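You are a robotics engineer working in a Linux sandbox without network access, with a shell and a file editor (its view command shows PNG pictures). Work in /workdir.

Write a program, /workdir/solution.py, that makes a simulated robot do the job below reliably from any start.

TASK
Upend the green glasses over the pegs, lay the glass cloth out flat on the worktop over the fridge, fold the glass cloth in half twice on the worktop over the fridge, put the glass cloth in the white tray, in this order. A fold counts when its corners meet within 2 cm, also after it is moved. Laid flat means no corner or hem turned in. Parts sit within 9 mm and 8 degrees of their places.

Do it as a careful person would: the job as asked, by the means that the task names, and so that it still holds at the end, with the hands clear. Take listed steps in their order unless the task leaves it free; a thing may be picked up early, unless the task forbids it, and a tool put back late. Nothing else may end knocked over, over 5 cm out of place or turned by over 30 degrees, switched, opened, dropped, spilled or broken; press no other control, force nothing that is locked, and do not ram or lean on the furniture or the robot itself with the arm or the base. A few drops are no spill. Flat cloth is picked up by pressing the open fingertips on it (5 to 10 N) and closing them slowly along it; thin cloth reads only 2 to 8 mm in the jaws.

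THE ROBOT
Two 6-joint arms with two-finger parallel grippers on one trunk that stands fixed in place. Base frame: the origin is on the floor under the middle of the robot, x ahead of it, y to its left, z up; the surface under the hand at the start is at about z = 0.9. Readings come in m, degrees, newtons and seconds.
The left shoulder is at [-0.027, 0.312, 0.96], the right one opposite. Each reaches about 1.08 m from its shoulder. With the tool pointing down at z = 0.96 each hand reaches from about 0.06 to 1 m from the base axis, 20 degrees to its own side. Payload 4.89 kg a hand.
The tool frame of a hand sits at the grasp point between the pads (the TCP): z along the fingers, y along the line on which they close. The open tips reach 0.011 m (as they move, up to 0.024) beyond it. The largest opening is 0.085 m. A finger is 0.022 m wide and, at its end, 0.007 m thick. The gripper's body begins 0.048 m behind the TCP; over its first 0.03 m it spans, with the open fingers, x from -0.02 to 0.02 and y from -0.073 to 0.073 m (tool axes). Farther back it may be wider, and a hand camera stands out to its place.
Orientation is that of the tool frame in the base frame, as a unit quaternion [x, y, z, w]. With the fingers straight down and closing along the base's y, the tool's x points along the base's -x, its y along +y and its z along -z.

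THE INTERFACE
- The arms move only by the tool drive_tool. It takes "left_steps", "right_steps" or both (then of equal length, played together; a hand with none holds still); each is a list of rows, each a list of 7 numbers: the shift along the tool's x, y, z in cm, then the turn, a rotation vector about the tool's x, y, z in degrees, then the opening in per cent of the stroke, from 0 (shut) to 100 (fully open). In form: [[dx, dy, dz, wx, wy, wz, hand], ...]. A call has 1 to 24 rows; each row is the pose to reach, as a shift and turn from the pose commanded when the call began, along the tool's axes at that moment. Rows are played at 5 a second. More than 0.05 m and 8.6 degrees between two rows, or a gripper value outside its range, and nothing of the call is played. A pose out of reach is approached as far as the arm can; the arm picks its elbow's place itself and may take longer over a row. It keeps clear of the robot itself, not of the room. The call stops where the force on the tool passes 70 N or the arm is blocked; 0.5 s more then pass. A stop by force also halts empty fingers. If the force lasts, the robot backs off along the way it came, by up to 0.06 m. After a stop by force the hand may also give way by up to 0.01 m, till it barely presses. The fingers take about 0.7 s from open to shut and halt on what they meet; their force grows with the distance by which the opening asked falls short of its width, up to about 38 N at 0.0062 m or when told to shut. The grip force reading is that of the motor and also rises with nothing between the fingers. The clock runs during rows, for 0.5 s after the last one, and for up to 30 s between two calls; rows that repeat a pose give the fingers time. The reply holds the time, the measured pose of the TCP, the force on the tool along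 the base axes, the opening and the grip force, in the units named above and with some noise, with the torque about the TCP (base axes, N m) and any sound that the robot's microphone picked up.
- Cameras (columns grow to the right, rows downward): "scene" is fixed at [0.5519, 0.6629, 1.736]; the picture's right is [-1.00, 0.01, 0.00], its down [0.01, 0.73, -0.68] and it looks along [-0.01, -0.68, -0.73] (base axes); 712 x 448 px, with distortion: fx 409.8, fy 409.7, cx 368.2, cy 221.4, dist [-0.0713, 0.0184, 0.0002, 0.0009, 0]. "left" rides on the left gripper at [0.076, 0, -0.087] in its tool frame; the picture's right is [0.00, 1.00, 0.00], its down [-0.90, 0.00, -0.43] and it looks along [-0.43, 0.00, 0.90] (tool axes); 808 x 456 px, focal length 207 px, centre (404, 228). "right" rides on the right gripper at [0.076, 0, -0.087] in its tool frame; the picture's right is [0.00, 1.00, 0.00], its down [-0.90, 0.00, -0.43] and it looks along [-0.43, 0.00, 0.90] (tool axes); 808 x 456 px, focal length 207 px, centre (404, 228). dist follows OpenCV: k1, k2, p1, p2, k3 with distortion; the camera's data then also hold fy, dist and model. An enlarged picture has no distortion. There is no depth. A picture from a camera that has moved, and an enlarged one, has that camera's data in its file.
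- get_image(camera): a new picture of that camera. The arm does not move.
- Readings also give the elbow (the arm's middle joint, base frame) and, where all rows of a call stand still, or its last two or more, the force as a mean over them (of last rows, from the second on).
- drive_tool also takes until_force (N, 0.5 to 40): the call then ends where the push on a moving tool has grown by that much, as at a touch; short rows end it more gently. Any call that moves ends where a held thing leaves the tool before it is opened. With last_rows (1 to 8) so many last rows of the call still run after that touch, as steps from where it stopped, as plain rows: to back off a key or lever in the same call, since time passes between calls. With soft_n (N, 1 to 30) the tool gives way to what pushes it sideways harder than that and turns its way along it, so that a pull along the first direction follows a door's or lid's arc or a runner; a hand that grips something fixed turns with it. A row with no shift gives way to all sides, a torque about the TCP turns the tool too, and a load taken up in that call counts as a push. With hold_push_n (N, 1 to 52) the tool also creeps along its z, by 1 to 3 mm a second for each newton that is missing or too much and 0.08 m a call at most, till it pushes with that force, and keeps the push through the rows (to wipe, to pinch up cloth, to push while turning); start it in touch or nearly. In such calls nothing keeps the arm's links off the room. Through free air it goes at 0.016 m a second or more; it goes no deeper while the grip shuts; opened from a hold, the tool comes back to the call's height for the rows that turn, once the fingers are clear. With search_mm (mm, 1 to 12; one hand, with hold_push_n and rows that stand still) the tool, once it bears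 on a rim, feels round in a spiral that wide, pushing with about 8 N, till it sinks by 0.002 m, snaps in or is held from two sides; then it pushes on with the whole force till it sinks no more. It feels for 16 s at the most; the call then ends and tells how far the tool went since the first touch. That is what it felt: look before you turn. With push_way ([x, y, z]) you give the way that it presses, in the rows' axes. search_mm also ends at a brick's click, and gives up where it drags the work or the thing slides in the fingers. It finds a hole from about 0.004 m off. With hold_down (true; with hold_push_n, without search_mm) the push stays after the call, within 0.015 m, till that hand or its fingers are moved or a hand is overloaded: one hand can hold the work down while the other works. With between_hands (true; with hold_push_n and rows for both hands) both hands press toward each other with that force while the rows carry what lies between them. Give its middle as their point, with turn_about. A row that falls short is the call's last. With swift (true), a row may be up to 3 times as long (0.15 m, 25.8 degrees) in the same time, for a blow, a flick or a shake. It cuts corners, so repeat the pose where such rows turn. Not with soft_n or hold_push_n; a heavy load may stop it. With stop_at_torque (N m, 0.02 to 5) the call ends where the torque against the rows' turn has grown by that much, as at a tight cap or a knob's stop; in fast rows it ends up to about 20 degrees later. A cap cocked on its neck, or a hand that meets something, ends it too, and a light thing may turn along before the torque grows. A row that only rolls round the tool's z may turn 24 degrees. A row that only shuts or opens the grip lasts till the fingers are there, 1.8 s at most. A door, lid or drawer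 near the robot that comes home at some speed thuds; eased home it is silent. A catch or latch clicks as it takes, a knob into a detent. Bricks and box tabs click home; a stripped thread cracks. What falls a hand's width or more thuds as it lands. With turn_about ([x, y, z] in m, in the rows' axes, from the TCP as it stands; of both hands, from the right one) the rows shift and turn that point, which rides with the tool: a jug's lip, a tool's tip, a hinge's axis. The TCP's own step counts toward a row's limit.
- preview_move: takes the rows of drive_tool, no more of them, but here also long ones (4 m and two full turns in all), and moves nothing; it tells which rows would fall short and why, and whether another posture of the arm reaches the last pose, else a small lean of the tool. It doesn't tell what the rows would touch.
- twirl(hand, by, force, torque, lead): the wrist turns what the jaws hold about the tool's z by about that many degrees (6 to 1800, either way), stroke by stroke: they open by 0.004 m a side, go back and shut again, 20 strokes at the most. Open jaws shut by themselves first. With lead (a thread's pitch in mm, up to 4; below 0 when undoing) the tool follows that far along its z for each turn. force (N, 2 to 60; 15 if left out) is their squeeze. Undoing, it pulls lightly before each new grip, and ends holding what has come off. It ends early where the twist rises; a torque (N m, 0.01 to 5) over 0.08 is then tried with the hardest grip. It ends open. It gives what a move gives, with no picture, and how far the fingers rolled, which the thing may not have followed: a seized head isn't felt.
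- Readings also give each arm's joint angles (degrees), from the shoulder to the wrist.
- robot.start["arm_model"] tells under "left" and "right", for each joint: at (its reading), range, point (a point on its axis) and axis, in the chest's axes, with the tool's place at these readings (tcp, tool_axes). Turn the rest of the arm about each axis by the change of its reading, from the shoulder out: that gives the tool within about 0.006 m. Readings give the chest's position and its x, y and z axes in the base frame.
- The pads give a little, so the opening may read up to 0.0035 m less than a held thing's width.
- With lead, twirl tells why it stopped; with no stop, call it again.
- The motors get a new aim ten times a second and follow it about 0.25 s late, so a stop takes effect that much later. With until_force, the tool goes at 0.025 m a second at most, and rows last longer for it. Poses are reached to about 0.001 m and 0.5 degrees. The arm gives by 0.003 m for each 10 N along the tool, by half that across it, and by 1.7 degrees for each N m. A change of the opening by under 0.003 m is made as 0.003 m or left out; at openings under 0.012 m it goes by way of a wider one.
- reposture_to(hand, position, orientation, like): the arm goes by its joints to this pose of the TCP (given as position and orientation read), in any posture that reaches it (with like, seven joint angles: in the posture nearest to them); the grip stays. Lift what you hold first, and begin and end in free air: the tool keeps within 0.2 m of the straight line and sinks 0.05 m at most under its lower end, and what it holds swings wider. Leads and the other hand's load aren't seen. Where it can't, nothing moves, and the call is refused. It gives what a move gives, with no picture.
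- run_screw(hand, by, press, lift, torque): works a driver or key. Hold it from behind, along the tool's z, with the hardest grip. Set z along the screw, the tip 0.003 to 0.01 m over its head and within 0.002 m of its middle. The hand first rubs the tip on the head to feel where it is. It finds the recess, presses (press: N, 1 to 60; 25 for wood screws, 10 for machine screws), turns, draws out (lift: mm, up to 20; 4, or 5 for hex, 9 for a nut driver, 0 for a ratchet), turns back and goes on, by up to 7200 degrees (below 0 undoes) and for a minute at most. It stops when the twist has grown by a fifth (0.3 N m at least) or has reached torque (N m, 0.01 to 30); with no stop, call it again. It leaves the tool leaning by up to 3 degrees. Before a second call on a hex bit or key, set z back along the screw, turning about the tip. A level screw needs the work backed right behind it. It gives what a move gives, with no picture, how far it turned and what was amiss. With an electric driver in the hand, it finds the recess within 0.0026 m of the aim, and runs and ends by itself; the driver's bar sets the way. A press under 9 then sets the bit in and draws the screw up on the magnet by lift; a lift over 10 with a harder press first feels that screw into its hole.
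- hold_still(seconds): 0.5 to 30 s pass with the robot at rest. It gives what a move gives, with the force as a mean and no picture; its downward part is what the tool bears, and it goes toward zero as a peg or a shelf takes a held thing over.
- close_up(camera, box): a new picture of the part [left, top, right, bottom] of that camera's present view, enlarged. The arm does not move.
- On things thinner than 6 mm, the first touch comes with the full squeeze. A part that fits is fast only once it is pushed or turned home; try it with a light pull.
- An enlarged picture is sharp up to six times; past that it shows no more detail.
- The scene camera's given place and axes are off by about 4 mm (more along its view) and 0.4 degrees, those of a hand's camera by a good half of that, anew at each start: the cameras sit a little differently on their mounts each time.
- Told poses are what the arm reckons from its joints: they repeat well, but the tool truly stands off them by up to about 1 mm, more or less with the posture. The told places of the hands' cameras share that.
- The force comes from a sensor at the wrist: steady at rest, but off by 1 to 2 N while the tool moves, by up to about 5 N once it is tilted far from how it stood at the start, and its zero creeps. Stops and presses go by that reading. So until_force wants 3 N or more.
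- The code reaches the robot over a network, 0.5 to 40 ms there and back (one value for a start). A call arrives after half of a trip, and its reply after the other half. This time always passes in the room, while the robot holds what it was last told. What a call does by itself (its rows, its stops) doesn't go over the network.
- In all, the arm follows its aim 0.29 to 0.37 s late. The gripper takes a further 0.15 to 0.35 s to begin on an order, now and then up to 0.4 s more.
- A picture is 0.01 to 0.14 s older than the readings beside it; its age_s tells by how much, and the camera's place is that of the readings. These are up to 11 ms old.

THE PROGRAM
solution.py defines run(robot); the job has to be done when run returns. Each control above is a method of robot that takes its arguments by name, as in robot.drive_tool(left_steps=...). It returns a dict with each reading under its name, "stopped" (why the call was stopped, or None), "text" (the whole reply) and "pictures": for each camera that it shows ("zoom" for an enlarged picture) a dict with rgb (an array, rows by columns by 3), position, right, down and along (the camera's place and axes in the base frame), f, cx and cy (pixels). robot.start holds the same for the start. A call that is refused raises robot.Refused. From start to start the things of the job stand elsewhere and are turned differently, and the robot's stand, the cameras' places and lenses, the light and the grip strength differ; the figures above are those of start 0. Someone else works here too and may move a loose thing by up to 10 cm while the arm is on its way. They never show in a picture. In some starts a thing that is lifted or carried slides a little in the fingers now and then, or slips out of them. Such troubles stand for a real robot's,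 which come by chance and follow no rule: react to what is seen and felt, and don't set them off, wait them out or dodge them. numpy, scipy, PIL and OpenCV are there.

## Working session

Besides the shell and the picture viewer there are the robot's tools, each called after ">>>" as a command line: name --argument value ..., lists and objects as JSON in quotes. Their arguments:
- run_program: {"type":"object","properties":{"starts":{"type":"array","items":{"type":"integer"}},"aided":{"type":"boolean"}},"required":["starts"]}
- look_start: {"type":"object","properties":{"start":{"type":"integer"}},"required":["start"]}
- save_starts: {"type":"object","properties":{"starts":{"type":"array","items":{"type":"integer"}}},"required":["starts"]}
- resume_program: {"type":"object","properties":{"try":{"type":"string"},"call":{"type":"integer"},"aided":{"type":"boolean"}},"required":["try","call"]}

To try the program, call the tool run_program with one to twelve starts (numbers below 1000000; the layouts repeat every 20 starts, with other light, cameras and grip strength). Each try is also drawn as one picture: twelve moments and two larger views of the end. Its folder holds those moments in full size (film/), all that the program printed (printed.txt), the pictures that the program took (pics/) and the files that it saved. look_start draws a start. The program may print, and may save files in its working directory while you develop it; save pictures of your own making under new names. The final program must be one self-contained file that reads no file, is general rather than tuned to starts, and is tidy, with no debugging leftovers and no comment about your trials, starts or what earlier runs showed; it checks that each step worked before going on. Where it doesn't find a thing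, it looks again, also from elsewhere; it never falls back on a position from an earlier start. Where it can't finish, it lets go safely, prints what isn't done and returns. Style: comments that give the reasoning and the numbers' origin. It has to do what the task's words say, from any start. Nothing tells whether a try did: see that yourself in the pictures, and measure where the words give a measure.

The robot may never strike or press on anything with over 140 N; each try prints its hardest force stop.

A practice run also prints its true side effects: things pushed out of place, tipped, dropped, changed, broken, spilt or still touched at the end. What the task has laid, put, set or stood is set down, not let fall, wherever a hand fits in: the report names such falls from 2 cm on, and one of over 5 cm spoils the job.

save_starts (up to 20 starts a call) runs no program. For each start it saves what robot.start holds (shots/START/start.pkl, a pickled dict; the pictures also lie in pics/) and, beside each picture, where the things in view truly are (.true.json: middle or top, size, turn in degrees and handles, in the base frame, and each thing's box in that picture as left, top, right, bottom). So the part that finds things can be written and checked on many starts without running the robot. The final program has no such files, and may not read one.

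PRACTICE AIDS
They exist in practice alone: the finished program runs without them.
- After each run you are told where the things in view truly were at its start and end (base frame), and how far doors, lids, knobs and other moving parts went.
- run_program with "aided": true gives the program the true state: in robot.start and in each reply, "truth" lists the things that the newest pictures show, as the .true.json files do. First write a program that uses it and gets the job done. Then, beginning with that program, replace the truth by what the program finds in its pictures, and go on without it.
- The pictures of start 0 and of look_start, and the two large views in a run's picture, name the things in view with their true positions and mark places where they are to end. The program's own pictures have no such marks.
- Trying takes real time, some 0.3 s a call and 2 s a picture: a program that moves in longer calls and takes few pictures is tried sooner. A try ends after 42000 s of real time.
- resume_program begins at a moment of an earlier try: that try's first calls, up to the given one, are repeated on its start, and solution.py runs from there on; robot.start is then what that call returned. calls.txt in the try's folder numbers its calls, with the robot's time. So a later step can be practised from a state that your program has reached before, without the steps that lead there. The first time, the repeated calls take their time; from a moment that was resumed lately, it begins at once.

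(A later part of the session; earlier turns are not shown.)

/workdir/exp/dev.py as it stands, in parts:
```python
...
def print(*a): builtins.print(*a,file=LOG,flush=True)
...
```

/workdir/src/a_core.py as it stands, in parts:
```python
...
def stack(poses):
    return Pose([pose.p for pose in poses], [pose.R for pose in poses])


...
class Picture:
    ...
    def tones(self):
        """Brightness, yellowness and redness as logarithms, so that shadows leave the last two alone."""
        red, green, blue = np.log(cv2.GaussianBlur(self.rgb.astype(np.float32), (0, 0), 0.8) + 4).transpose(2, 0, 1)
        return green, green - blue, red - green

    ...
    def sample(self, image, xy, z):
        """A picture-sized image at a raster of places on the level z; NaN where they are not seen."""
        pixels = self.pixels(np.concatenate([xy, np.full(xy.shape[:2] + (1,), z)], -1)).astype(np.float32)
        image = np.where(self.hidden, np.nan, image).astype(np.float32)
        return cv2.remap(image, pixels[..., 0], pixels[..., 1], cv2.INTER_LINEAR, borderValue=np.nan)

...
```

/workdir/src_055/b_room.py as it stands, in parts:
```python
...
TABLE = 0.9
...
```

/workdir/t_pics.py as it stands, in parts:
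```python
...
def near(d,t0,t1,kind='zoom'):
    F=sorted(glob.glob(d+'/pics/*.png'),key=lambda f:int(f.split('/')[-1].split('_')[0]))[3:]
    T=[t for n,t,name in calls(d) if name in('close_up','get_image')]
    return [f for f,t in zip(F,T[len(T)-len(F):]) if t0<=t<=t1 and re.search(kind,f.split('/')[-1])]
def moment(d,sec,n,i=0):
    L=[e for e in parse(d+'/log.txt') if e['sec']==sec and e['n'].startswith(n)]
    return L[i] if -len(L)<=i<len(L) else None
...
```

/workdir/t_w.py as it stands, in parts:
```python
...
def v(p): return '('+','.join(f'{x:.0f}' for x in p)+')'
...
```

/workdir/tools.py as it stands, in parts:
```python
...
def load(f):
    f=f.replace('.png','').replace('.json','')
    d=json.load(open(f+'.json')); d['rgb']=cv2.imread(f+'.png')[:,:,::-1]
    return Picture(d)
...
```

```bash
cd /workdir
cat > t_x6.py <<'E'
# fold-2 jut: red line and visible hem against the truth
from t_pics import *
from tools import *
for r in (54,55):
  for d in sorted(glob.glob(f'runs/{r:03d}_*')):
    e=moment(d,'fold2','edge',-1)
    if not e: continue
    F=near(d,e['t']-1.5,e['t']+.6)[-2:]; est=[eval(x) for x in re.findall(r'\(.*?\)',e['n'])]; out=[]
    for f,k,sg in zip(F,(1,2),(1,-1)):
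        p=load(f); xs=np.arange(.255,.40,.0005); ys=est[k][1]/1000-sg*np.arange(.014,.038,.001); P=np.stack(np.meshgrid(xs,ys,indexing='ij'),-1)
        g,red=[np.nanmean(p.sample(p.tones[i],P,TABLE+.003),1) for i in (0,2)]
        hem=xs[np.nanargmax(ndimage.gaussian_filter1d(np.nan_to_num(g[:70],nan=5),2,order=1))]*1000-est[0][k-1]
        red=ndimage.gaussian_filter1d(np.nan_to_num(red),3); L=[xs[m][red[m].argmax()]*1000-est[0][k-1] for m in (np.abs(xs-(hem+o)/1000)<.012 for o in (20,60,100))]
        out.append(f"hem {hem:.0f} lines {v(np.array(L)-hem)} est {est[k][0]}")
    C=e['C'][e['C'][:,0]<320]; print(d[-2:],'c',0 if e['C'][0,0]>320 else 2,*out,*map(v,C))
E
python t_x6.py
```

```text
72 c 2 hem 277 lines (20,58,95) est 275 hem 273 lines (19,58,97) est 271 (273,-14,-7) (275,-13,-9)
73 c 2 hem 278 lines (21,60,98) est 278 hem 277 lines (20,59,99) est 276 (275,-15,-3) (281,-15,-4)
74 c 2 hem 279 lines (22,62,99) est 281 hem 279 lines (20,59,98) est 277 (278,-15,0) (278,-6,-5)
75 c 2 hem 280 lines (22,61,98) est 280 hem 278 lines (18,58,99) est 276 (277,-14,-7) (277,-8,-7)
76 c 0 hem 282 lines (18,56,95) est 278 hem 275 lines (25,65,103) est 279 (288,-14,0) (282,-14,0)
77 c 0 hem 277 lines (16,55,95) est 272 hem 258 lines (33,73,113) est 274 (284,-14,-8) (277,-16,-6)
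79 c 2 hem 281 lines (22,61,99) est 282 hem 277 lines (19,59,99) est 275 (276,-13,-4) (279,-11,-5)
80 c 2 hem 280 lines (22,61,98) est 280 hem 274 lines (25,65,105) est 279 (278,-18,-4) (282,-7,-7)
81 c 2 hem 280 lines (22,61,98) est 280 hem 278 lines (18,57,97) est 275 (276,-17,-3) (280,-14,-5)
82 c 0 hem 281 lines (18,57,97) est 278 hem 280 lines (18,57,96) est 276 (284,-11,-4) (278,-14,2)
83 c 2 hem 282 lines (22,61,100) est 283 hem 273 lines (28,69,109) est 282 (279,-19,-2) (282,-14,-3)
84 c 2 hem 278 lines (22,62,100) est 280 hem 274 lines (23,61,100) est 275 (276,-13,-2) (277,-5,-4)
85 c 2 hem 282 lines (22,61,98) est 283 hem 279 lines (21,59,98) est 278 (277,-14,-1) (280,-7,-2)
86 c 2 hem 279 lines (22,63,100) est 281 hem 272 lines (25,66,107) est 277 (278,-17,-5) (277,-5,-8)
87 c 2 hem 278 lines (20,59,95) est 277 hem 274 lines (19,58,98) est 272 (272,-17,-3) (275,-9,-10)
89 c 2 hem 280 lines (21,60,96) est 280 hem 276 lines (18,57,97) est 273 (274,-15,-7) (276,-7,-8)
90 c 2 hem 282 lines (22,60,96) est 282 hem 274 lines (26,66,105) est 279 (277,-19,-1) (279,-9,-3)
91 c 2 hem 280 lines (21,60,96) est 280 hem 260 lines (35,75,115) est 276 (275,-18,-6) (275,-7,-9)
96 c 2 hem 280 lines (22,61,101) est 281 hem 274 lines (24,64,102) est 278 (278,-15,3) (279,-11,-3)
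97 c 2 hem 282 lines (22,61,99) est 282 hem 278 lines (20,59,99) est 278 (278,-14,-4) (279,-5,-4)
98 c 0 hem 282 lines (18,57,96) est 279 hem 280 lines (17,56,95) est 275 (282,-7,-3) (278,-14,0)
99 c 2 hem 280 lines (21,63,100) est 283 hem 278 lines (20,59,99) est 278 (277,-24,-3) (277,-4,-6)
```

```bash
cd /workdir && wc -l src/*.py && cat src/a_core.py src/b_room.py
```

```text
  374 src/a_core.py
   79 src/b_room.py
  361 src/c_sight.py
  202 src/d_glass.py
  637 src/e_cloth.py
   18 src/f_run.py
 1671 total
"""Upend the glasses over the pegs; lay the cloth flat, fold it twice and put it in the tray.

Everything is found in the hand cameras' pictures. Lengths are in metres, angles in degrees, places in the base frame.
"""
import contextlib
import functools
import itertools
import math

import cv2
import numpy as np
from scipy import ndimage, optimize
from scipy.spatial.transform import Rotation

SIDES = ("left", "right")
X, Y, Z = np.eye(3)
STROKE = 0.085
RING = np.array([(math.cos(a), math.sin(a)) for a in np.radians(np.arange(0, 360, 10))])


class Trouble(Exception):
    """A step that did not work."""


def unit(v):
    v = np.asarray(v, float)
    return v / (np.linalg.norm(v) + 1e-12)


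def norm(v):
    return float(np.linalg.norm(v))


def at(xy, z):
    return np.array([xy[0], xy[1], z], float)


def heading(degrees):
    return np.array([math.cos(math.radians(degrees)), math.sin(math.radians(degrees)), 0.0])


def bearing(v):
    return math.degrees(math.atan2(v[1], v[0]))


def wrapped(degrees):
    return (degrees + 180) % 360 - 180


def spin(axis, degrees):
    return Rotation.from_rotvec(unit(axis) * math.radians(degrees)).as_matrix()


def down(yaw=0.0, lean=0.0):
    """Tool axes with the fingers down, their tips leaning by `lean` toward the heading `yaw`.

    The jaws close level and across that heading; the camera is on the side away from it.
    """
    return spin(Z, yaw) @ spin(Y, -lean) @ np.diag([-1.0, 1.0, -1.0])


def turned(R, v):
    return np.einsum("...ij,...j->...i", R, v)


class Pose:
    """A place p and axes R (columns x, y, z), or a stack of them."""

    def __init__(self, p, R):
        self.p, self.R = np.array(p, float), np.array(R, float)

    def __matmul__(self, other):
        return Pose(self.p + turned(self.R, other.p), self.R @ other.R)

    def __getitem__(self, index):
        return Pose(self.p[index], self.R[index])

    def inverse(self):
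        return Pose(-self.R.T @ self.p, self.R.T)

    def shifted(self, by):
        return Pose(self.p + by, self.R)

    def back(self, by):
        return Pose(self.p - by * self.R[..., 2], self.R)

    def turn_to(self, other):
        return Rotation.from_matrix(np.swapaxes(self.R, -1, -2) @ other.R).as_rotvec()

    def toward(self, other, share):
        turn = Rotation.from_rotvec(self.turn_to(other) * share).as_matrix()
        return Pose(self.p + share * (other.p - self.p), self.R @ turn)


def stack(poses):
    return Pose([pose.p for pose in poses], [pose.R for pose in poses])


def tip(opening):
    """How far the fingertips reach beyond the TCP: they swing on 57 mm links, 11 mm open, 24 mm shut."""
    return math.sqrt(0.057 ** 2 - (opening / 2 - 0.0055) ** 2) - 0.0324


def fingertips_at(place, R, opening=0.0):
    """The pose of the TCP that puts the middle between the fingertips there."""
    return Pose(place - tip(opening) * R[:, 2], R)


def hand_balls(opening):
    """Balls (x, y, z, radius; tool axes) that cover a hand, after its outline in the other hand's camera."""
    end, half = tip(opening), opening / 2
    balls = [(0, 0, z, 0.042) for z in (-0.125, -0.16, -0.2, -0.24, -0.27)]          # body and wrist
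    balls += [(0.083, 0, -0.1, 0.022), (0.055, 0, -0.113, 0.012)]                     # camera on its stalk
    for s in (-1, 1):
        balls += [(x, s * (half + 0.0065), end - z, 0.0075) for x in (-0.0045, 0.0045)
                  for z in (0.006, 0.016, 0.026, 0.036)]                              # finger
        balls += [(x, s * (half + 0.003), end - 0.046, 0.01) for x in (-0.01, 0.01)]  # inner link
        knuckle, root = np.array([0, s * (half + 0.02), end - 0.05]), np.array([0, s * 0.06, end - 0.093])
        balls += [(*(knuckle + t * (root - knuckle)), 0.014) for t in (0, 0.33, 0.67, 1)]
        balls += [(0, s * 0.015, -0.068, 0.024), (0, s * 0.02, -0.09, 0.025)]         # palm
        balls += [(-0.043, s * 0.006, -0.097, 0.019)]                                 # box at the back
    return np.array(balls)


class Arm:
    """Kinematics of one arm, from the model that the robot tells; all of it works on stacks."""

    def __init__(self, model, chest):
        self.used = [i for i, axis in enumerate(model["axis"]) if norm(axis) > 0.5]
        self.zero = np.radians(model["at"])[self.used]
        self.limits = np.radians(model["range"])[self.used]
        self.axes = np.array([unit(chest.R @ model["axis"][i]) for i in self.used])
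        self.points = np.array([chest.p + chest.R @ model["point"][i] for i in self.used])
        tool_axes = Rotation.from_matrix(np.array(model["tool_axes"]).T).as_matrix()
        self.tool = chest @ Pose(model["tcp"], tool_axes)

    def forward(self, q):
        """The tool's pose, and each joint's point and axis, at the joint angles q (n by 6)."""
        link = Pose(np.zeros((len(q), 3)), np.tile(np.eye(3), (len(q), 1, 1)))
        points, axes = [], []
        for point, axis, angle in zip(self.points, self.axes, (q - self.zero).T):
            points.append(link.p + link.R @ point)
            axes.append(link.R @ axis)
            R = link.R @ Rotation.from_rotvec(angle[:, None] * axis).as_matrix()
            link = Pose(points[-1] - R @ point, R)
        return link @ self.tool, np.stack(points, 1), np.stack(axes, 1)

    def solve(self, pose, q):
        """Joint angles for the poses, by Newton's method from the nearby angles q, and which are sound.

        Sound means reached, 8 degrees inside the joints' ranges, and 15 degrees off the straight
        elbow and the straight wrist, where the arm would have to whip round.
        """
        for _ in range(12):
            tool, points, axes = self.forward(q)
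            error = np.c_[pose.p - tool.p, turned(tool.R, tool.turn_to(pose))]
            reached = np.abs(error).max(1) < 5e-4
            if reached.all():
                break
            Jt = np.concatenate([np.cross(axes, tool.p[:, None] - points), axes], 2)
            step = turned(Jt, np.linalg.solve(np.swapaxes(Jt, 1, 2) @ Jt + 1e-5 * np.eye(6), error[..., None])[..., 0])
            q = q + step * np.minimum(1.0, 0.4 / (np.abs(step).max(1, keepdims=True) + 1e-9))
        inside = np.minimum(q - self.limits[:, 0], self.limits[:, 1] - q).min(1) > math.radians(8)
        bent = (q[:, 2] > math.radians(15)) & (np.abs(np.sin(q[:, 4])) > math.sin(math.radians(15)))
        return q, reached & inside & bent

    def balls(self, q, opening):
        """Middles (n by m by 3) and radii of balls that cover the hand, the wrist and the forearm."""
        tool, points, _ = self.forward(q)
        hand = hand_balls(opening)
        elbow, wrist, side_wrist = points[:, 2], points[:, 3], points[:, 4]
        arm = [elbow + t * (wrist - elbow) for t in (0, 0.33, 0.67, 1)] + [(wrist + side_wrist) / 2, side_wrist]
        middles = tool.p[:, None] + np.einsum("nij,mj->nmi", tool.R, hand[:, :3])
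        return np.concatenate([middles, np.stack(arm, 1)], 1), np.r_[hand[:, 3], 0.075, 0.05, 0.05, 0.06, 0.055, 0.06]

    def trace(self, legs, q, opening, steps=6):
        """Follow straight legs from the angles q: whether each way is sound, its end angles and its balls."""
        count = len(legs[-1].p)
        q = np.tile(q, (count, 1)) if q.ndim == 1 else q
        here, sound, swept = self.forward(q)[0], np.ones(count, bool), []
        for goal in legs:
            for share in np.arange(1, steps + 1) / steps:
                q, good = self.solve(here.toward(goal, share), q)
                sound &= good
                swept.append(self.balls(q, opening))
            here = goal
        return sound, q, (np.concatenate([m for m, _ in swept], 1), np.concatenate([r for _, r in swept]))


class Picture:
    """A picture with its camera: from the room to pixels and back."""

    def __init__(self, data):
        self.rgb = np.ascontiguousarray(data["rgb"])
        self.p = np.array(data["position"], float)
        self.R = np.array([unit(data[k]) for k in ("right", "down", "along")]).T
        self.K = np.array([[data["f"], 0, data["cx"]], [0, data.get("fy", data["f"]), data["cy"]], [0, 0, 1.0]])
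        self.dist = np.array(data.get("dist", np.zeros(5)), float)
        self.hidden = np.zeros(self.rgb.shape[:2], bool)

    def tones(self):
        """Brightness, yellowness and redness as logarithms, so that shadows leave the last two alone."""
        red, green, blue = np.log(cv2.GaussianBlur(self.rgb.astype(np.float32), (0, 0), 0.8) + 4).transpose(2, 0, 1)
        return green, green - blue, red - green

    def hide(self, middles, radii):
        """Mark what lies behind these balls."""
        mask = self.hidden.astype(np.uint8)
        for middle, radius in zip(middles, radii):
            ray = middle - self.p
            side = unit(np.cross(ray, self.R[:, 0]))
            rim = middle + radius * (RING[:, :1] * side + RING[:, 1:] * unit(np.cross(ray, side)))
            if ((rim - self.p) @ self.R[:, 2]).min() > 0.005:
                cv2.fillConvexPoly(mask, np.round(self.pixels(rim)).astype(np.int32), 1)
        self.hidden = mask > 0

    def pixels(self, points):
        c = (np.asarray(points, float) - self.p) @ self.R
        depth = np.maximum(c[..., 2], 1e-3)
        x, y = c[..., 0] / depth, c[..., 1] / depth
        if self.dist.any():
            k1, k2, p1, p2, k3 = self.dist[:5]
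            r2 = np.minimum(x * x + y * y, 2.0)
            k = 1 + r2 * (k1 + r2 * (k2 + r2 * k3))
            x, y = x * k + 2 * p1 * x * y + p2 * (r2 + 2 * x * x), y * k + p1 * (r2 + 2 * y * y) + 2 * p2 * x * y
        return np.stack([x * self.K[0, 0] + self.K[0, 2], y * self.K[1, 1] + self.K[1, 2]], -1)

    def sample(self, image, xy, z):
        """A picture-sized image at a raster of places on the level z; NaN where they are not seen."""
        pixels = self.pixels(np.concatenate([xy, np.full(xy.shape[:2] + (1,), z)], -1)).astype(np.float32)
        image = np.where(self.hidden, np.nan, image).astype(np.float32)
        return cv2.remap(image, pixels[..., 0], pixels[..., 1], cv2.INTER_LINEAR, borderValue=np.nan)

    def rays(self, pixels):
        flat = cv2.undistortPoints(np.asarray(pixels, float).reshape(-1, 1, 2), self.K, self.dist).reshape(-1, 2)
        return np.c_[flat, np.ones(len(flat))] @ self.R.T

    def on_level(self, pixels, z):
        rays = self.rays(pixels)
        return self.p + rays * ((z - self.p[2]) / rays[:, 2:])


class Body:
    """The robot's controls in terms of poses in the base frame."""

    def __init__(self, robot):
        self.robot = robot
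        self.last = robot.start
        chest = Pose(robot.start["chest position"], np.array(robot.start["chest axes"]).T)
        self.arms = {s: Arm(robot.start["arm_model"][s], chest) for s in SIDES}
        self.aim = {s: self.pose(s) for s in SIDES}
        self.opening = {s: min(STROKE, self.width(s)) for s in SIDES}

    def pose(self, side):
        return Pose(self.last[side + "_position"], Rotation.from_quat(self.last[side + "_orientation"]).as_matrix())

    def fingertips(self, side):
        return self.pose(side).back(-tip(min(STROKE, self.width(side)))).p

    def joints(self, side):
        return np.radians(self.last[side + "_joint angles"])[self.arms[side].used]

    def width(self, side):
        return self.last[side + "_width"]

    def force(self, side):
        return np.array(self.last[side + "_contact_force"])

    def note(self, reply):
        self.last = {**self.last, **reply}
        return reply

    def rows(self, side, track):
        origin = self.aim[side]
        return [[*map(float, 100 * origin.R.T @ (pose.p - origin.p)), *map(float, np.degrees(origin.turn_to(pose))),
                 float(np.clip(100 * opening / STROKE, 0, 100))] for pose, opening in track]

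    def play(self, tracks, **options):
        """Play rows of (pose, opening) for one or both hands; tells why it stopped, or None."""
        count = max(len(t) for t in tracks.values())
        for first in range(0, count, 24):
            rows, ends = {}, {}
            for side, track in tracks.items():
                part = [track[min(i, len(track) - 1)] for i in range(first, min(first + 24, count))]
                rows[side + "_steps"], ends[side] = self.rows(side, part), part[-1]
            try:
                stopped = self.note(self.robot.drive_tool(**rows, **options))["stopped"]
            except self.robot.Refused as refusal:
                return "refused: %s" % refusal
            for side, (pose, opening) in ends.items():
                now = self.pose(side)
                # A loaded arm gives by a few millimetres; more than this means that it fell short.
                short = norm(now.p - pose.p) > 0.012 or norm(now.turn_to(pose)) > math.radians(4)
                if short and not options:
                    stopped = stopped or "the %s hand fell short" % side
                self.opening[side] = opening
                self.aim[side] = now if stopped or options else pose
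            if stopped:
                return stopped
        return None

    def tracks(self, ways, step=0.04, turn=7.5, settle=1):
        """Rows along straight legs through the given poses, the hands keeping pace leg by leg."""
        tracks = {s: [] for s in ways}
        here = {s: self.aim[s] for s in ways}
        for leg in range(max(len(w) for w in ways.values())):
            goal = {s: w[min(leg, len(w) - 1)] for s, w in ways.items()}
            n = max(max(norm(goal[s].p - here[s].p) / step, math.degrees(norm(here[s].turn_to(goal[s]))) / turn)
                    for s in ways)
            n = max(1, math.ceil(n))
            for s in ways:
                tracks[s] += [(here[s].toward(goal[s], (i + 1) / n), self.opening[s]) for i in range(n)]
            here = goal
        return {s: t + t[-1:] * settle for s, t in tracks.items()}

    def go(self, step=0.04, turn=7.5, **ways):
        """A move that has to run to its end. It goes on when something drops from a hand: the caller checks its hold."""
        tracks = self.tracks({s: w if isinstance(w, list) else [w] for s, w in ways.items()}, step, turn)
        for _ in range(3):
            stopped = self.play(tracks)
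            if not stopped:
                return
            if "left the tool" not in stopped:
                break
            off = [[norm(pose.p - self.aim[s].p) + 0.3 * norm(pose.turn_to(self.aim[s])) for pose, _ in track]
                   for s, track in tracks.items()]
            tracks = {s: track[np.sum(off, 0).argmin():] for s, track in tracks.items()}
        raise Trouble(stopped)

    def in_reach(self, ways, opening):
        """The robot's own verdict on these ways; it also knows how near it lets its arms come to each other."""
        rows = {side + "_steps": self.rows(side, [(pose, opening) for pose in way]) for side, way in ways.items()}
        try:
            return "every row is in reach" in self.robot.preview_move(**rows)["text"]
        except self.robot.Refused:
            return False

    def room(self, ways, opening, posts):
        """The least gap between the arms, and from them to the walls and posts, on these ways; -1 if out of reach."""
        count, swept = max(map(len, ways.values())), []
        for side in SIDES:
            way = ways.get(side, [self.aim[side]])
            legs = [stack([way[min(i, len(way) - 1)]]) for i in range(count)]
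            sound, _, (middles, radii) = self.arms[side].trace(legs, self.joints(side), opening, steps=4)
            if not sound[0]:
                return -1.0
            swept.append((middles.reshape(4 * count, -1, 3), radii.reshape(4 * count, -1)))
        (left, left_radii), (right, right_radii) = swept
        between = np.linalg.norm(left[:, :, None] - right[:, None], axis=-1) - left_radii[..., None] - right_radii[:, None]
        return min([between.min()] + [wall_gap(balls).min() for balls in swept]
                   + [post_gap(balls, np.array(post), post[2]).min() for balls in swept for post in posts])

    def jaws(self, rows=3, **openings):
        return self.play({s: [(self.aim[s], w)] * rows for s, w in openings.items()})

    def look(self, side, box=None):
        """A picture from a hand's camera, enlarged if a box is given, with the hands masked out."""
        if box is None:
            data = self.note(self.robot.get_image(camera=side))["pictures"][side]
        else:
            data = self.note(self.robot.close_up(camera=side, box=[int(v) for v in box]))["pictures"]["zoom"]
        picture = Picture(data)
        for hand_side in SIDES:
            hand, balls = self.pose(hand_side), hand_balls(min(STROKE, self.width(hand_side)))
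            picture.hide(hand.p + balls[:, :3] @ hand.R.T, balls[:, 3] + 0.006)
        return picture

    def look_at(self, side, xy):
        """A picture enlarged four times round a place on the worktop."""
        whole = self.look(side)
        half = np.array(whole.rgb.shape[1::-1]) / 8
        middle = np.clip(whole.pixels(at(xy, TABLE)), half, 7 * half)
        return self.look(side, [*(middle - half), *(middle + half)])
# The fixed kitchen, measured in the hand cameras' pictures.
TABLE = 0.9
FRONT_EDGE, BACK_WALL, SIDE_WALL = 0.298, 1.08, -0.60

# The things' sizes, measured the same way.
GLASS_RADIUS, RIM_RADIUS, GLASS_HEIGHT = 0.024, 0.0232, 0.14
BOARD_TOP, PEG_TOP, TRAY_TOP = TABLE + 0.016, TABLE + 0.095, TABLE + 0.03
BOARD, TRAY = (0.36, 0.08, BOARD_TOP, TABLE), (0.265, 0.2, TRAY_TOP, TABLE + 0.007)
PEG_STEPS = 0.07 * np.arange(-2, 3)

# 17 mm below a glass's end the pads lie on it in full and the links above them still clear it.
GRIP_DEPTH = 0.017
# At this height a held glass clears the glasses on the pegs by 2 cm.
CARRY = BOARD_TOP + 2 * GLASS_HEIGHT - GRIP_DEPTH + 0.02
HUB = np.array([0.55, -0.15, CARRY])
TAKE_OPENING, LEAVE_OPENING = 0.074, 0.06


def wall_gap(balls):
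    """For each way, the least gap between its balls and the two walls."""
    middles, radii = balls
    return (np.minimum(middles[..., 1] - SIDE_WALL, BACK_WALL - middles[..., 0]) - radii).min(-1)


def post_gap(balls, xy, top, radius=GLASS_RADIUS):
    """For each way, the least gap between its balls and an upright cylinder on the worktop."""
    middles, radii = balls
    aside = np.maximum(np.linalg.norm(middles[..., :2] - xy[:2], axis=-1) - radius, 0)
    return (np.hypot(aside, np.maximum(middles[..., 2] - top, 0)) - radii).min(-1)


LEANS = 0, 15, 25, 35, 43, 50


class Approaches:
    """All the ways in which the right hand can come down on the top end of an upright glass."""

    def __init__(self, arm, hub_joints, xy, top, opening, leans):
        self.angles = np.array([(yaw, lean) for lean in leans for yaw in range(-150, 151, 10)], float)
        hubs = stack([Pose(HUB, down(0, lean)) for _, lean in self.angles])
        over = stack([Pose(at(xy, CARRY), down(*angles)) for angles in self.angles])
        on = over.shifted((top - GRIP_DEPTH - CARRY) * Z)
        sound, q, swept = arm.trace([hubs, over, on], hub_joints, opening, steps=3)
        self.balls = arm.balls(q, opening)
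        self.room = np.where(sound, wall_gap(swept), -1.0)
        self.gaps = {}

    def best(self, posts):
        """(merit, gap, yaw, lean) of the best way among the posts (x, y, top)."""
        for post in posts:
            if post not in self.gaps:
                self.gaps[post] = post_gap(self.balls, np.array(post), post[2])
        gap = np.min([self.room] + [self.gaps[post] for post in posts], axis=0)
        # A gap of 3 cm is ample; among ample ways the least twisted one wins.
        merit = -np.exp(-np.clip(gap, -0.1, 0.03) / 0.008) - np.abs(self.angles) @ [2e-4, 4e-4]
        i = int(np.argmax(merit))
        return merit[i], gap[i], *self.angles[i]


def plan_order(takes, puts, standing, pegs, others):
    """Which glass to take next and which peg to put it on, so that all later steps keep room too.

    takes and puts hold the Approaches for the posts in standing and pegs; others are there throughout.
    """
    @functools.cache
    def search(glasses, free):
        if not glasses or not free:
            return 0.0, None
        filled = [pegs[j] for j in range(len(pegs)) if j not in free] + others
        options = []
        for i in glasses:
            posts = [standing[k] for k in glasses - {i}] + filled
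            take = takes[i].best(posts)[0]
            options += [(take + puts[j].best(posts)[0] + search(glasses - {i}, free - {j})[0], (i, j)) for j in free]
        return max(options)

    return search(frozenset(range(len(standing))), frozenset(range(len(pegs))))[1]
```

```bash
cd /workdir && cat src/d_glass.py src/f_run.py exp/e40.py exp/dev.py
```

```text
# One hand cannot upend a glass between its neighbours and the wall. So the right hand lifts it by its
# top, the left one takes its middle here and rolls it over, and the right one takes it back by its foot.
# At this height the turning glass and both hands pass over any glass that still stands.
MEETING = Pose([0.55, -0.02, 1.125], down(-70, 52))
UPWARD = -MEETING.R[:, 0]
MEETING_AXES = np.array([MEETING.R[:, 1], np.cross(UPWARD, MEETING.R[:, 1]), UPWARD]).T
# From the first two places the right hand's camera sees every rim from nearly above, and the whole board.
# The other two are for a second look.
GLASS_LOOKOUTS = ((0.63, -0.19, 1.23), (0.73, -0.41, 1.21)), ((0.76, -0.2, 1.21), (0.57, -0.38, 1.23))
# 10 mm under the glass's width gives the full squeeze, and little to undo if nothing is there.
GRIP_OPENING = 0.038


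def meeting(lean, off=0.0):
    """The right hand at the upper end of the glass whose middle is at the meeting place, or `off` it."""
    return Pose(MEETING.p + UPWARD * (GLASS_HEIGHT / 2 - GRIP_DEPTH + off), MEETING_AXES @ down(0, lean))


def rolled(degrees):
    return Pose(MEETING.p, MEETING.R @ spin(Z, -degrees))


class GlassWork:
    """Upends the glasses over the pegs."""

    def __init__(self, body):
        self.body, self.board, self.lean = body, None, 0.0
        self.filled, self.standing, self.missed, self.count = [], [], [], 0
        self.hub_joints = body.arms["right"].solve(stack([Pose(HUB, down())]), body.joints("right")[None])[0][0]

    @functools.cache
    def approaches(self, post, opening, leans=LEANS):
        return Approaches(self.body.arms["right"], self.hub_joints, post, post[2], opening, leans)

    @staticmethod
    def post(xy, level):
        """A glass as (x, y, top), rounded to 4 mm so that the ways worked out for it serve again after the next look."""
        return (*np.round(xy / 0.004) * 0.004, level + GLASS_HEIGHT)

    def upended(self):
        return [self.post(self.board.peg(j), BOARD_TOP) for j in self.filled]

    def holds(self, side):
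        return GRIP_OPENING + 0.003 < self.body.width(side) < 2 * GLASS_RADIUS + 0.006

    def check_hold(self, side):
        if not self.holds(side):
            raise Trouble("the %s hand holds no glass" % side)

    def grip(self, side):
        self.body.jaws(4, **{side: GRIP_OPENING})
        self.check_hold(side)

    def survey(self):
        """Find the board and the upright glasses, and see that those put on the pegs are there."""
        body, pictures = self.body, []
        body.opening["right"] = 0.0
        for lookouts in GLASS_LOOKOUTS:
            for lookout in sorted(lookouts, key=lambda lookout: norm(lookout - body.aim["right"].p)):
                body.go(right=Pose(lookout, down()))
                pictures.append(body.look("right", [144, 0, 664, 294]))
                dev_glass(body, "survey")  # dev
            self.board = find_board(pictures, self.board)
            if self.board is not None:
                self.standing = find_glasses(pictures, self.board)
                self.filled = [j for j in self.filled if not seen_bare(pictures, self.board.peg(j))]
                self.count = max(self.count, len(self.standing) + len(self.filled))
                print("   seen", mm(self.board.middle), round(self.board.yaw, 1), *map(mm, self.standing), self.filled)  # dev
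                if len(self.standing) + len(self.filled) >= len(PEG_STEPS):
                    return
        if self.board is None:
            raise Trouble("the peg board is not in sight")

    def take(self, xy, yaw):
        """Lift a glass by its top, looking twice on the way down in case it has been moved."""
        body, R = self.body, down(yaw, self.lean)
        body.opening["right"] = TAKE_OPENING
        for height in (CARRY, TABLE + GLASS_HEIGHT + 0.05):
            body.go(right=Pose(at(xy, height), R))
            seen = find_rim(body.look("right"), xy)
            dev_glass(body, "hover")  # dev
            # If two surveys in a row find it at the same place, it is the near look that errs.
            if seen is None and all(norm(xy - place) > 0.006 for place in self.missed):
                self.missed.append(xy)
                raise Trouble("the glass is no longer where it stood")
            # From low down a leaning hand sees the rim too flatly to place it better.
            xy = seen if height == CARRY and seen is not None else xy
        on = Pose(at(xy, TABLE + GLASS_HEIGHT - GRIP_DEPTH), R)
        if body.play(body.tracks({"right": [on]}, 0.01), until_force=6):
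            raise Trouble("the fingers met something above the glass")
        self.grip("right")
        body.go(right=[on.shifted(0.02 * Z), Pose(at(xy, CARRY), R), Pose(HUB, down(0, self.lean))])
        self.check_hold("right")

    def turn_over(self, new_lean):
        body, lean = self.body, self.lean
        body.go(right=[meeting(lean, 0.03), meeting(lean)])
        body.go(step=0.025, left=MEETING)
        self.grip("left")
        body.jaws(right=TAKE_OPENING)
        body.go(right=[meeting(lean, 0.09), meeting(new_lean, 0.09)])
        body.go(turn=15, left=[rolled(90), rolled(180)])
        self.check_hold("left")
        body.look("right"); dev_glass(body, "rolled")  # dev
        body.go(step=0.02, right=meeting(new_lean))
        self.grip("right")
        self.lean = new_lean
        body.jaws(left=TAKE_OPENING)
        body.go(left=rolled(180).back(0.12))
        body.go(turn=15, left=[rolled(90).back(0.12), MEETING.back(0.12)])
        body.go(right=meeting(new_lean, 0.03))

    def hover(self, xy, level):
        """Carry the held glass over a place, with the hand turned so that it will have room down there."""
        others = [self.post(place, TABLE) for place in self.standing] + self.upended()
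        yaw = self.approaches(self.post(xy, level), LEAVE_OPENING, (self.lean,)).best(others)[2]
        self.body.go(right=Pose(at(xy, CARRY), down(yaw, self.lean)))
        self.check_hold("right")

    def set_down(self, level, leeway=0.03):
        """Lower the held glass till it touches; let go only if it then stands on this level.

        It may have slid up to 3 cm in the fingers; a touch above that is a peg's head.
        """
        body, over, seat = self.body, self.body.aim["right"], level + GLASS_HEIGHT - GRIP_DEPTH
        touched = body.play(body.tracks({"right": [Pose(at(over.p, seat - 0.03), over.R)]}, 0.005), until_force=5)
        print("   seat", round(1000 * (body.pose("right").p[2] - seat)), body.force("right"), bool(touched))  # dev
        self.check_hold("right")
        stands = bool(touched) and body.pose("right").p[2] < seat + leeway
        if stands:
            body.jaws(right=LEAVE_OPENING)
        body.go(right=over)
        return stands

    def put(self, peg):
        """Set the glass over a peg, looking on the way in case the board has been moved."""
        body = self.body
        for _ in range(4):
            body.go(right=Pose(HUB, down(0, self.lean)))
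            board, pictures = self.board, [body.look("right")]
            dev_glass(body, "hub")  # dev
            self.hover(board.peg(peg), BOARD_TOP)
            self.board = find_board(pictures + [body.look("right")], board)
            dev_glass(body, "over peg")  # dev
            if self.board is board and self.set_down(BOARD_TOP):
                self.filled.append(peg)
                return
        raise Trouble("the glass does not go over its peg")

    def recover(self, xy):
        """After a mishap: get both hands clear, and put a glass that is still held back on the worktop."""
        body = self.body
        body.note(body.robot.hold_still(seconds=0.5))
        held = [side for side in SIDES if body.opening[side] == GRIP_OPENING and self.holds(side)]
        if "right" not in held:
            body.jaws(right=TAKE_OPENING)
            body.go(right=Pose(at(body.aim["right"].p, CARRY), body.aim["right"].R))
        if held == ["left"]:
            body.go(step=0.02, left=[Pose([0.55, 0.25, z], down(110)) for z in (1.1, TABLE + GLASS_RADIUS + 0.002)])
        body.jaws(left=TAKE_OPENING)
        if norm(body.aim["left"].p - MEETING.back(0.12).p) > 0.05:
            body.go(left=body.aim["left"].back(0.12))
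        body.go(left=[rolled(90).back(0.12), MEETING.back(0.12)])
        if "right" in held:
            body.go(right=[Pose(at(body.aim["right"].p, CARRY), body.aim["right"].R), Pose(HUB, down(0, self.lean))])
            self.hover(xy, TABLE)
            if not self.set_down(TABLE, GLASS_HEIGHT / 2):
                raise Trouble("the glass cannot be set down")

    def upend_one(self):
        free = [j for j in range(len(PEG_STEPS)) if j not in self.filled]
        glasses = [self.post(xy, TABLE) for xy in self.standing]
        pegs = [self.post(self.board.peg(j), BOARD_TOP) for j in free]
        takes = [self.approaches(post, TAKE_OPENING) for post in glasses]
        puts = [self.approaches(post, LEAVE_OPENING) for post in pegs]
        i, j = plan_order(takes, puts, glasses, pegs, self.upended())
        others = glasses[:i] + glasses[i + 1:] + self.upended()
        (_, gap, yaw, lean), new_lean = takes[i].best(others), puts[j].best(others)[3]
        print("glass", mm(self.standing[i]), round(gap, 3), yaw, lean, "peg", free[j], np.array(puts[j].best(others)[1:]))  # dev
        xy, self.lean = self.standing.pop(i), lean
        try:
            self.take(xy, yaw)
            self.turn_over(new_lean)
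            self.put(free[j])
        except Trouble as trouble:
            say("glass:", str(trouble)[:60])  # dev
            self.recover(xy)

    def upend_all(self):
        body = self.body
        body.opening["left"] = TAKE_OPENING
        body.go(left=[Pose([0.45, 0.2, 1.22], down(-30, 20)), MEETING.back(0.12)])
        for _ in range(14):
            self.survey()
            if not self.standing or len(self.filled) == len(PEG_STEPS):
                break
            self.upend_one()
        if not self.filled or len(self.filled) < min(self.count, len(PEG_STEPS)):
            raise Trouble("%d of %d glasses are on the pegs" % (len(self.filled), self.count))
        body.go(left=[Pose([0.45, 0.2, 1.22], down(-30, 20)), LOOKOUTS["left"]])


def run(robot):
    body = Body(robot)
    glasses, cloth = GlassWork(body), None
    try:
        glasses.upend_all()
        cloth = ClothWork(body, find_tray([Picture(robot.start["pictures"]["right"])]), glasses.upended())
        cloth.finish()
        print("Done: the glasses are on the pegs and the folded cloth is in the tray.")
    except Trouble as trouble:
        # A glass has been put back where its step failed; cloth may still be in the fingers.
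        if cloth is not None:
            with contextlib.suppress(Trouble):
                cloth.put_down()
                cloth.withdraw()
        steps = ["upending the glasses", "laying the cloth flat and folding it", "the second fold", "putting the cloth in the tray"]
        print("Stopped, as %s. Not done: %s." % (trouble, "; ".join(steps[0 if cloth is None else cloth.layers.bit_length():])))
whole=run
def run(robot):
    n=start_number(robot); VARIANT.update(turns=22,dogleg=.03*(n%2),skew=.012*(n//2%2))
    old=ClothWork.finish
    def finish(self):
        print('== flat')
        try: old(self)
        except Exception as e:
            say('TROUBLE',repr(e)[:100],round(self.body.last['time'])); print(traceback.format_exc()[-900:]); print(self.body.last['text'][:300]); dev(self.body,'trouble'); raise
    ClothWork.finish=finish
    whole(robot)


import pickle
np.set_printoptions(precision=3, suppress=True, linewidth=200)
def mm(p): return '('+','.join(f'{v*1000:.0f}' for v in p)+')'
def things(r):
    T=r.get('truth',[]); return T['things'] if isinstance(T,dict) else T
def dev(b,n='',crops=()):
    for s in crops: b.look(s,[264,160,544,318])
    if 'truth' in b.last: b.note(b.robot.get_image(camera='scene'))
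    t=[t for t in things(b.last) if t['name']=='glass cloth']
    print(f"{b.last['time']:.0f} {n}",*[f"{s[0].upper()}{mm(b.fingertips(s)-TABLE*Z)}w{b.width(s)*1000:.1f}" for s in SIDES],*(['T',t[0]['lies_open'],*[mm(np.array(c)-TABLE*Z) for c in t[0]['own_corners']],gaps(t[0]['own_corners'])] if t else []))
def gaps(C):
    C=np.array(C); d=lambda i,j: round(1000*norm(C[i]-C[j]))
    return f"G {d(0,3)} {d(1,2)} all {max(d(i,j) for i in range(4) for j in range(i))}" if max(d(0,3),d(1,2))<100 else f"D {d(0,2)} {d(1,3)}"
def peek(b,S,which=range(4)):
    for e in [S.ends[i] for i in which]:
        s='left' if e.p[1]>.04 else 'right'; u,v=S.pictures[SIDES.index(s)].pixels(at(e.p+.025*e.inward,TABLE))*500/808+SURVEY_BOXES[s][:2]
        u,v=np.clip(u,70,738),np.clip(v,40,416); b.look(s,[u-68,v-38,u+68,v+38])
def dev_sheet(b,S):
    print('   S',round(S.area/.44/.32,3),mm(S.sides),*[f"{mm(c.p)}{c.heading:.0f}{'L' if c.long_first else 'S'}{c.free*1000:.0f}" for c in S.corners]); dev(b,'survey')
def resumed(robot):
    if 'arm_model' not in robot.start:
        s=pickle.load(open('/workdir/shots/0/start.pkl','rb'))
        robot.start={**s,**robot.hold_still(seconds=0.5)}
    b=Body(robot); b.note(robot.get_image(camera='scene')); return b
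class FakeTray:
    middle=np.array([.454,-.483]); yaw=-1
    def covers(s,xy,m): return (np.abs(xy[...,0]-.454)<.1325+m)&(np.abs(xy[...,1]+.483)<.1+m)
POSTS0=[(.817,-.118,1.056),(.838,-.186,1.056),(.862,-.252,1.056)]
import json,builtins
LOG=open('log.txt','w'); _tr=open('truth.jsonl','w')
def print(*a): builtins.print(*a,file=LOG,flush=True)
def say(*a): builtins.print(*a,flush=True); print(*a)
def dev_glass(b,n):
    T=things(b.last); _tr.write(json.dumps(dict(n=n,t=b.last['time'],things=[t for t in T if 'juice' in t['name'] or 'peg' in t['name'] or t['name']=='white tray'],L=[b.pose('left').p.tolist(),b.pose('left').R.tolist(),b.width('left')],R=[b.pose('right').p.tolist(),b.pose('right').R.tolist(),b.width('right')]))+'\n'); _tr.flush()
    s='left' if n=='rolled' else 'right'; P=b.pose(s)
    G=sorted([t for t in T if 'juice' in t['name']],key=lambda t:norm(np.array(t['centre'])-P.p))
    print(f"{b.last['time']:.0f} {n} w {b.width('left')*1000:.0f} {b.width('right')*1000:.0f}",*([mm(P.R.T@(np.array(G[0]['centre'])-P.p)),'tilt',G[0]['tilt']] if G and n!='survey' else []))

import os,re
def start_number(robot):
    m=re.search(r'start(\d+)',os.getcwd()+' '+os.path.realpath('log.txt'))
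    if m: return int(m.group(1))
    b=[t for t in things(robot.start) if t['name']=='peg board'][0]['centre']
    B=[[t for c in ('scene','right') for t in json.load(open(f'/workdir/shots/{s}/pics/000_{c}.true.json'))['things'] if t['name']=='peg board'][0]['centre'] for s in range(20)]
    return int(np.linalg.norm(np.array(B)-b,axis=1).argmin())
import traceback
```

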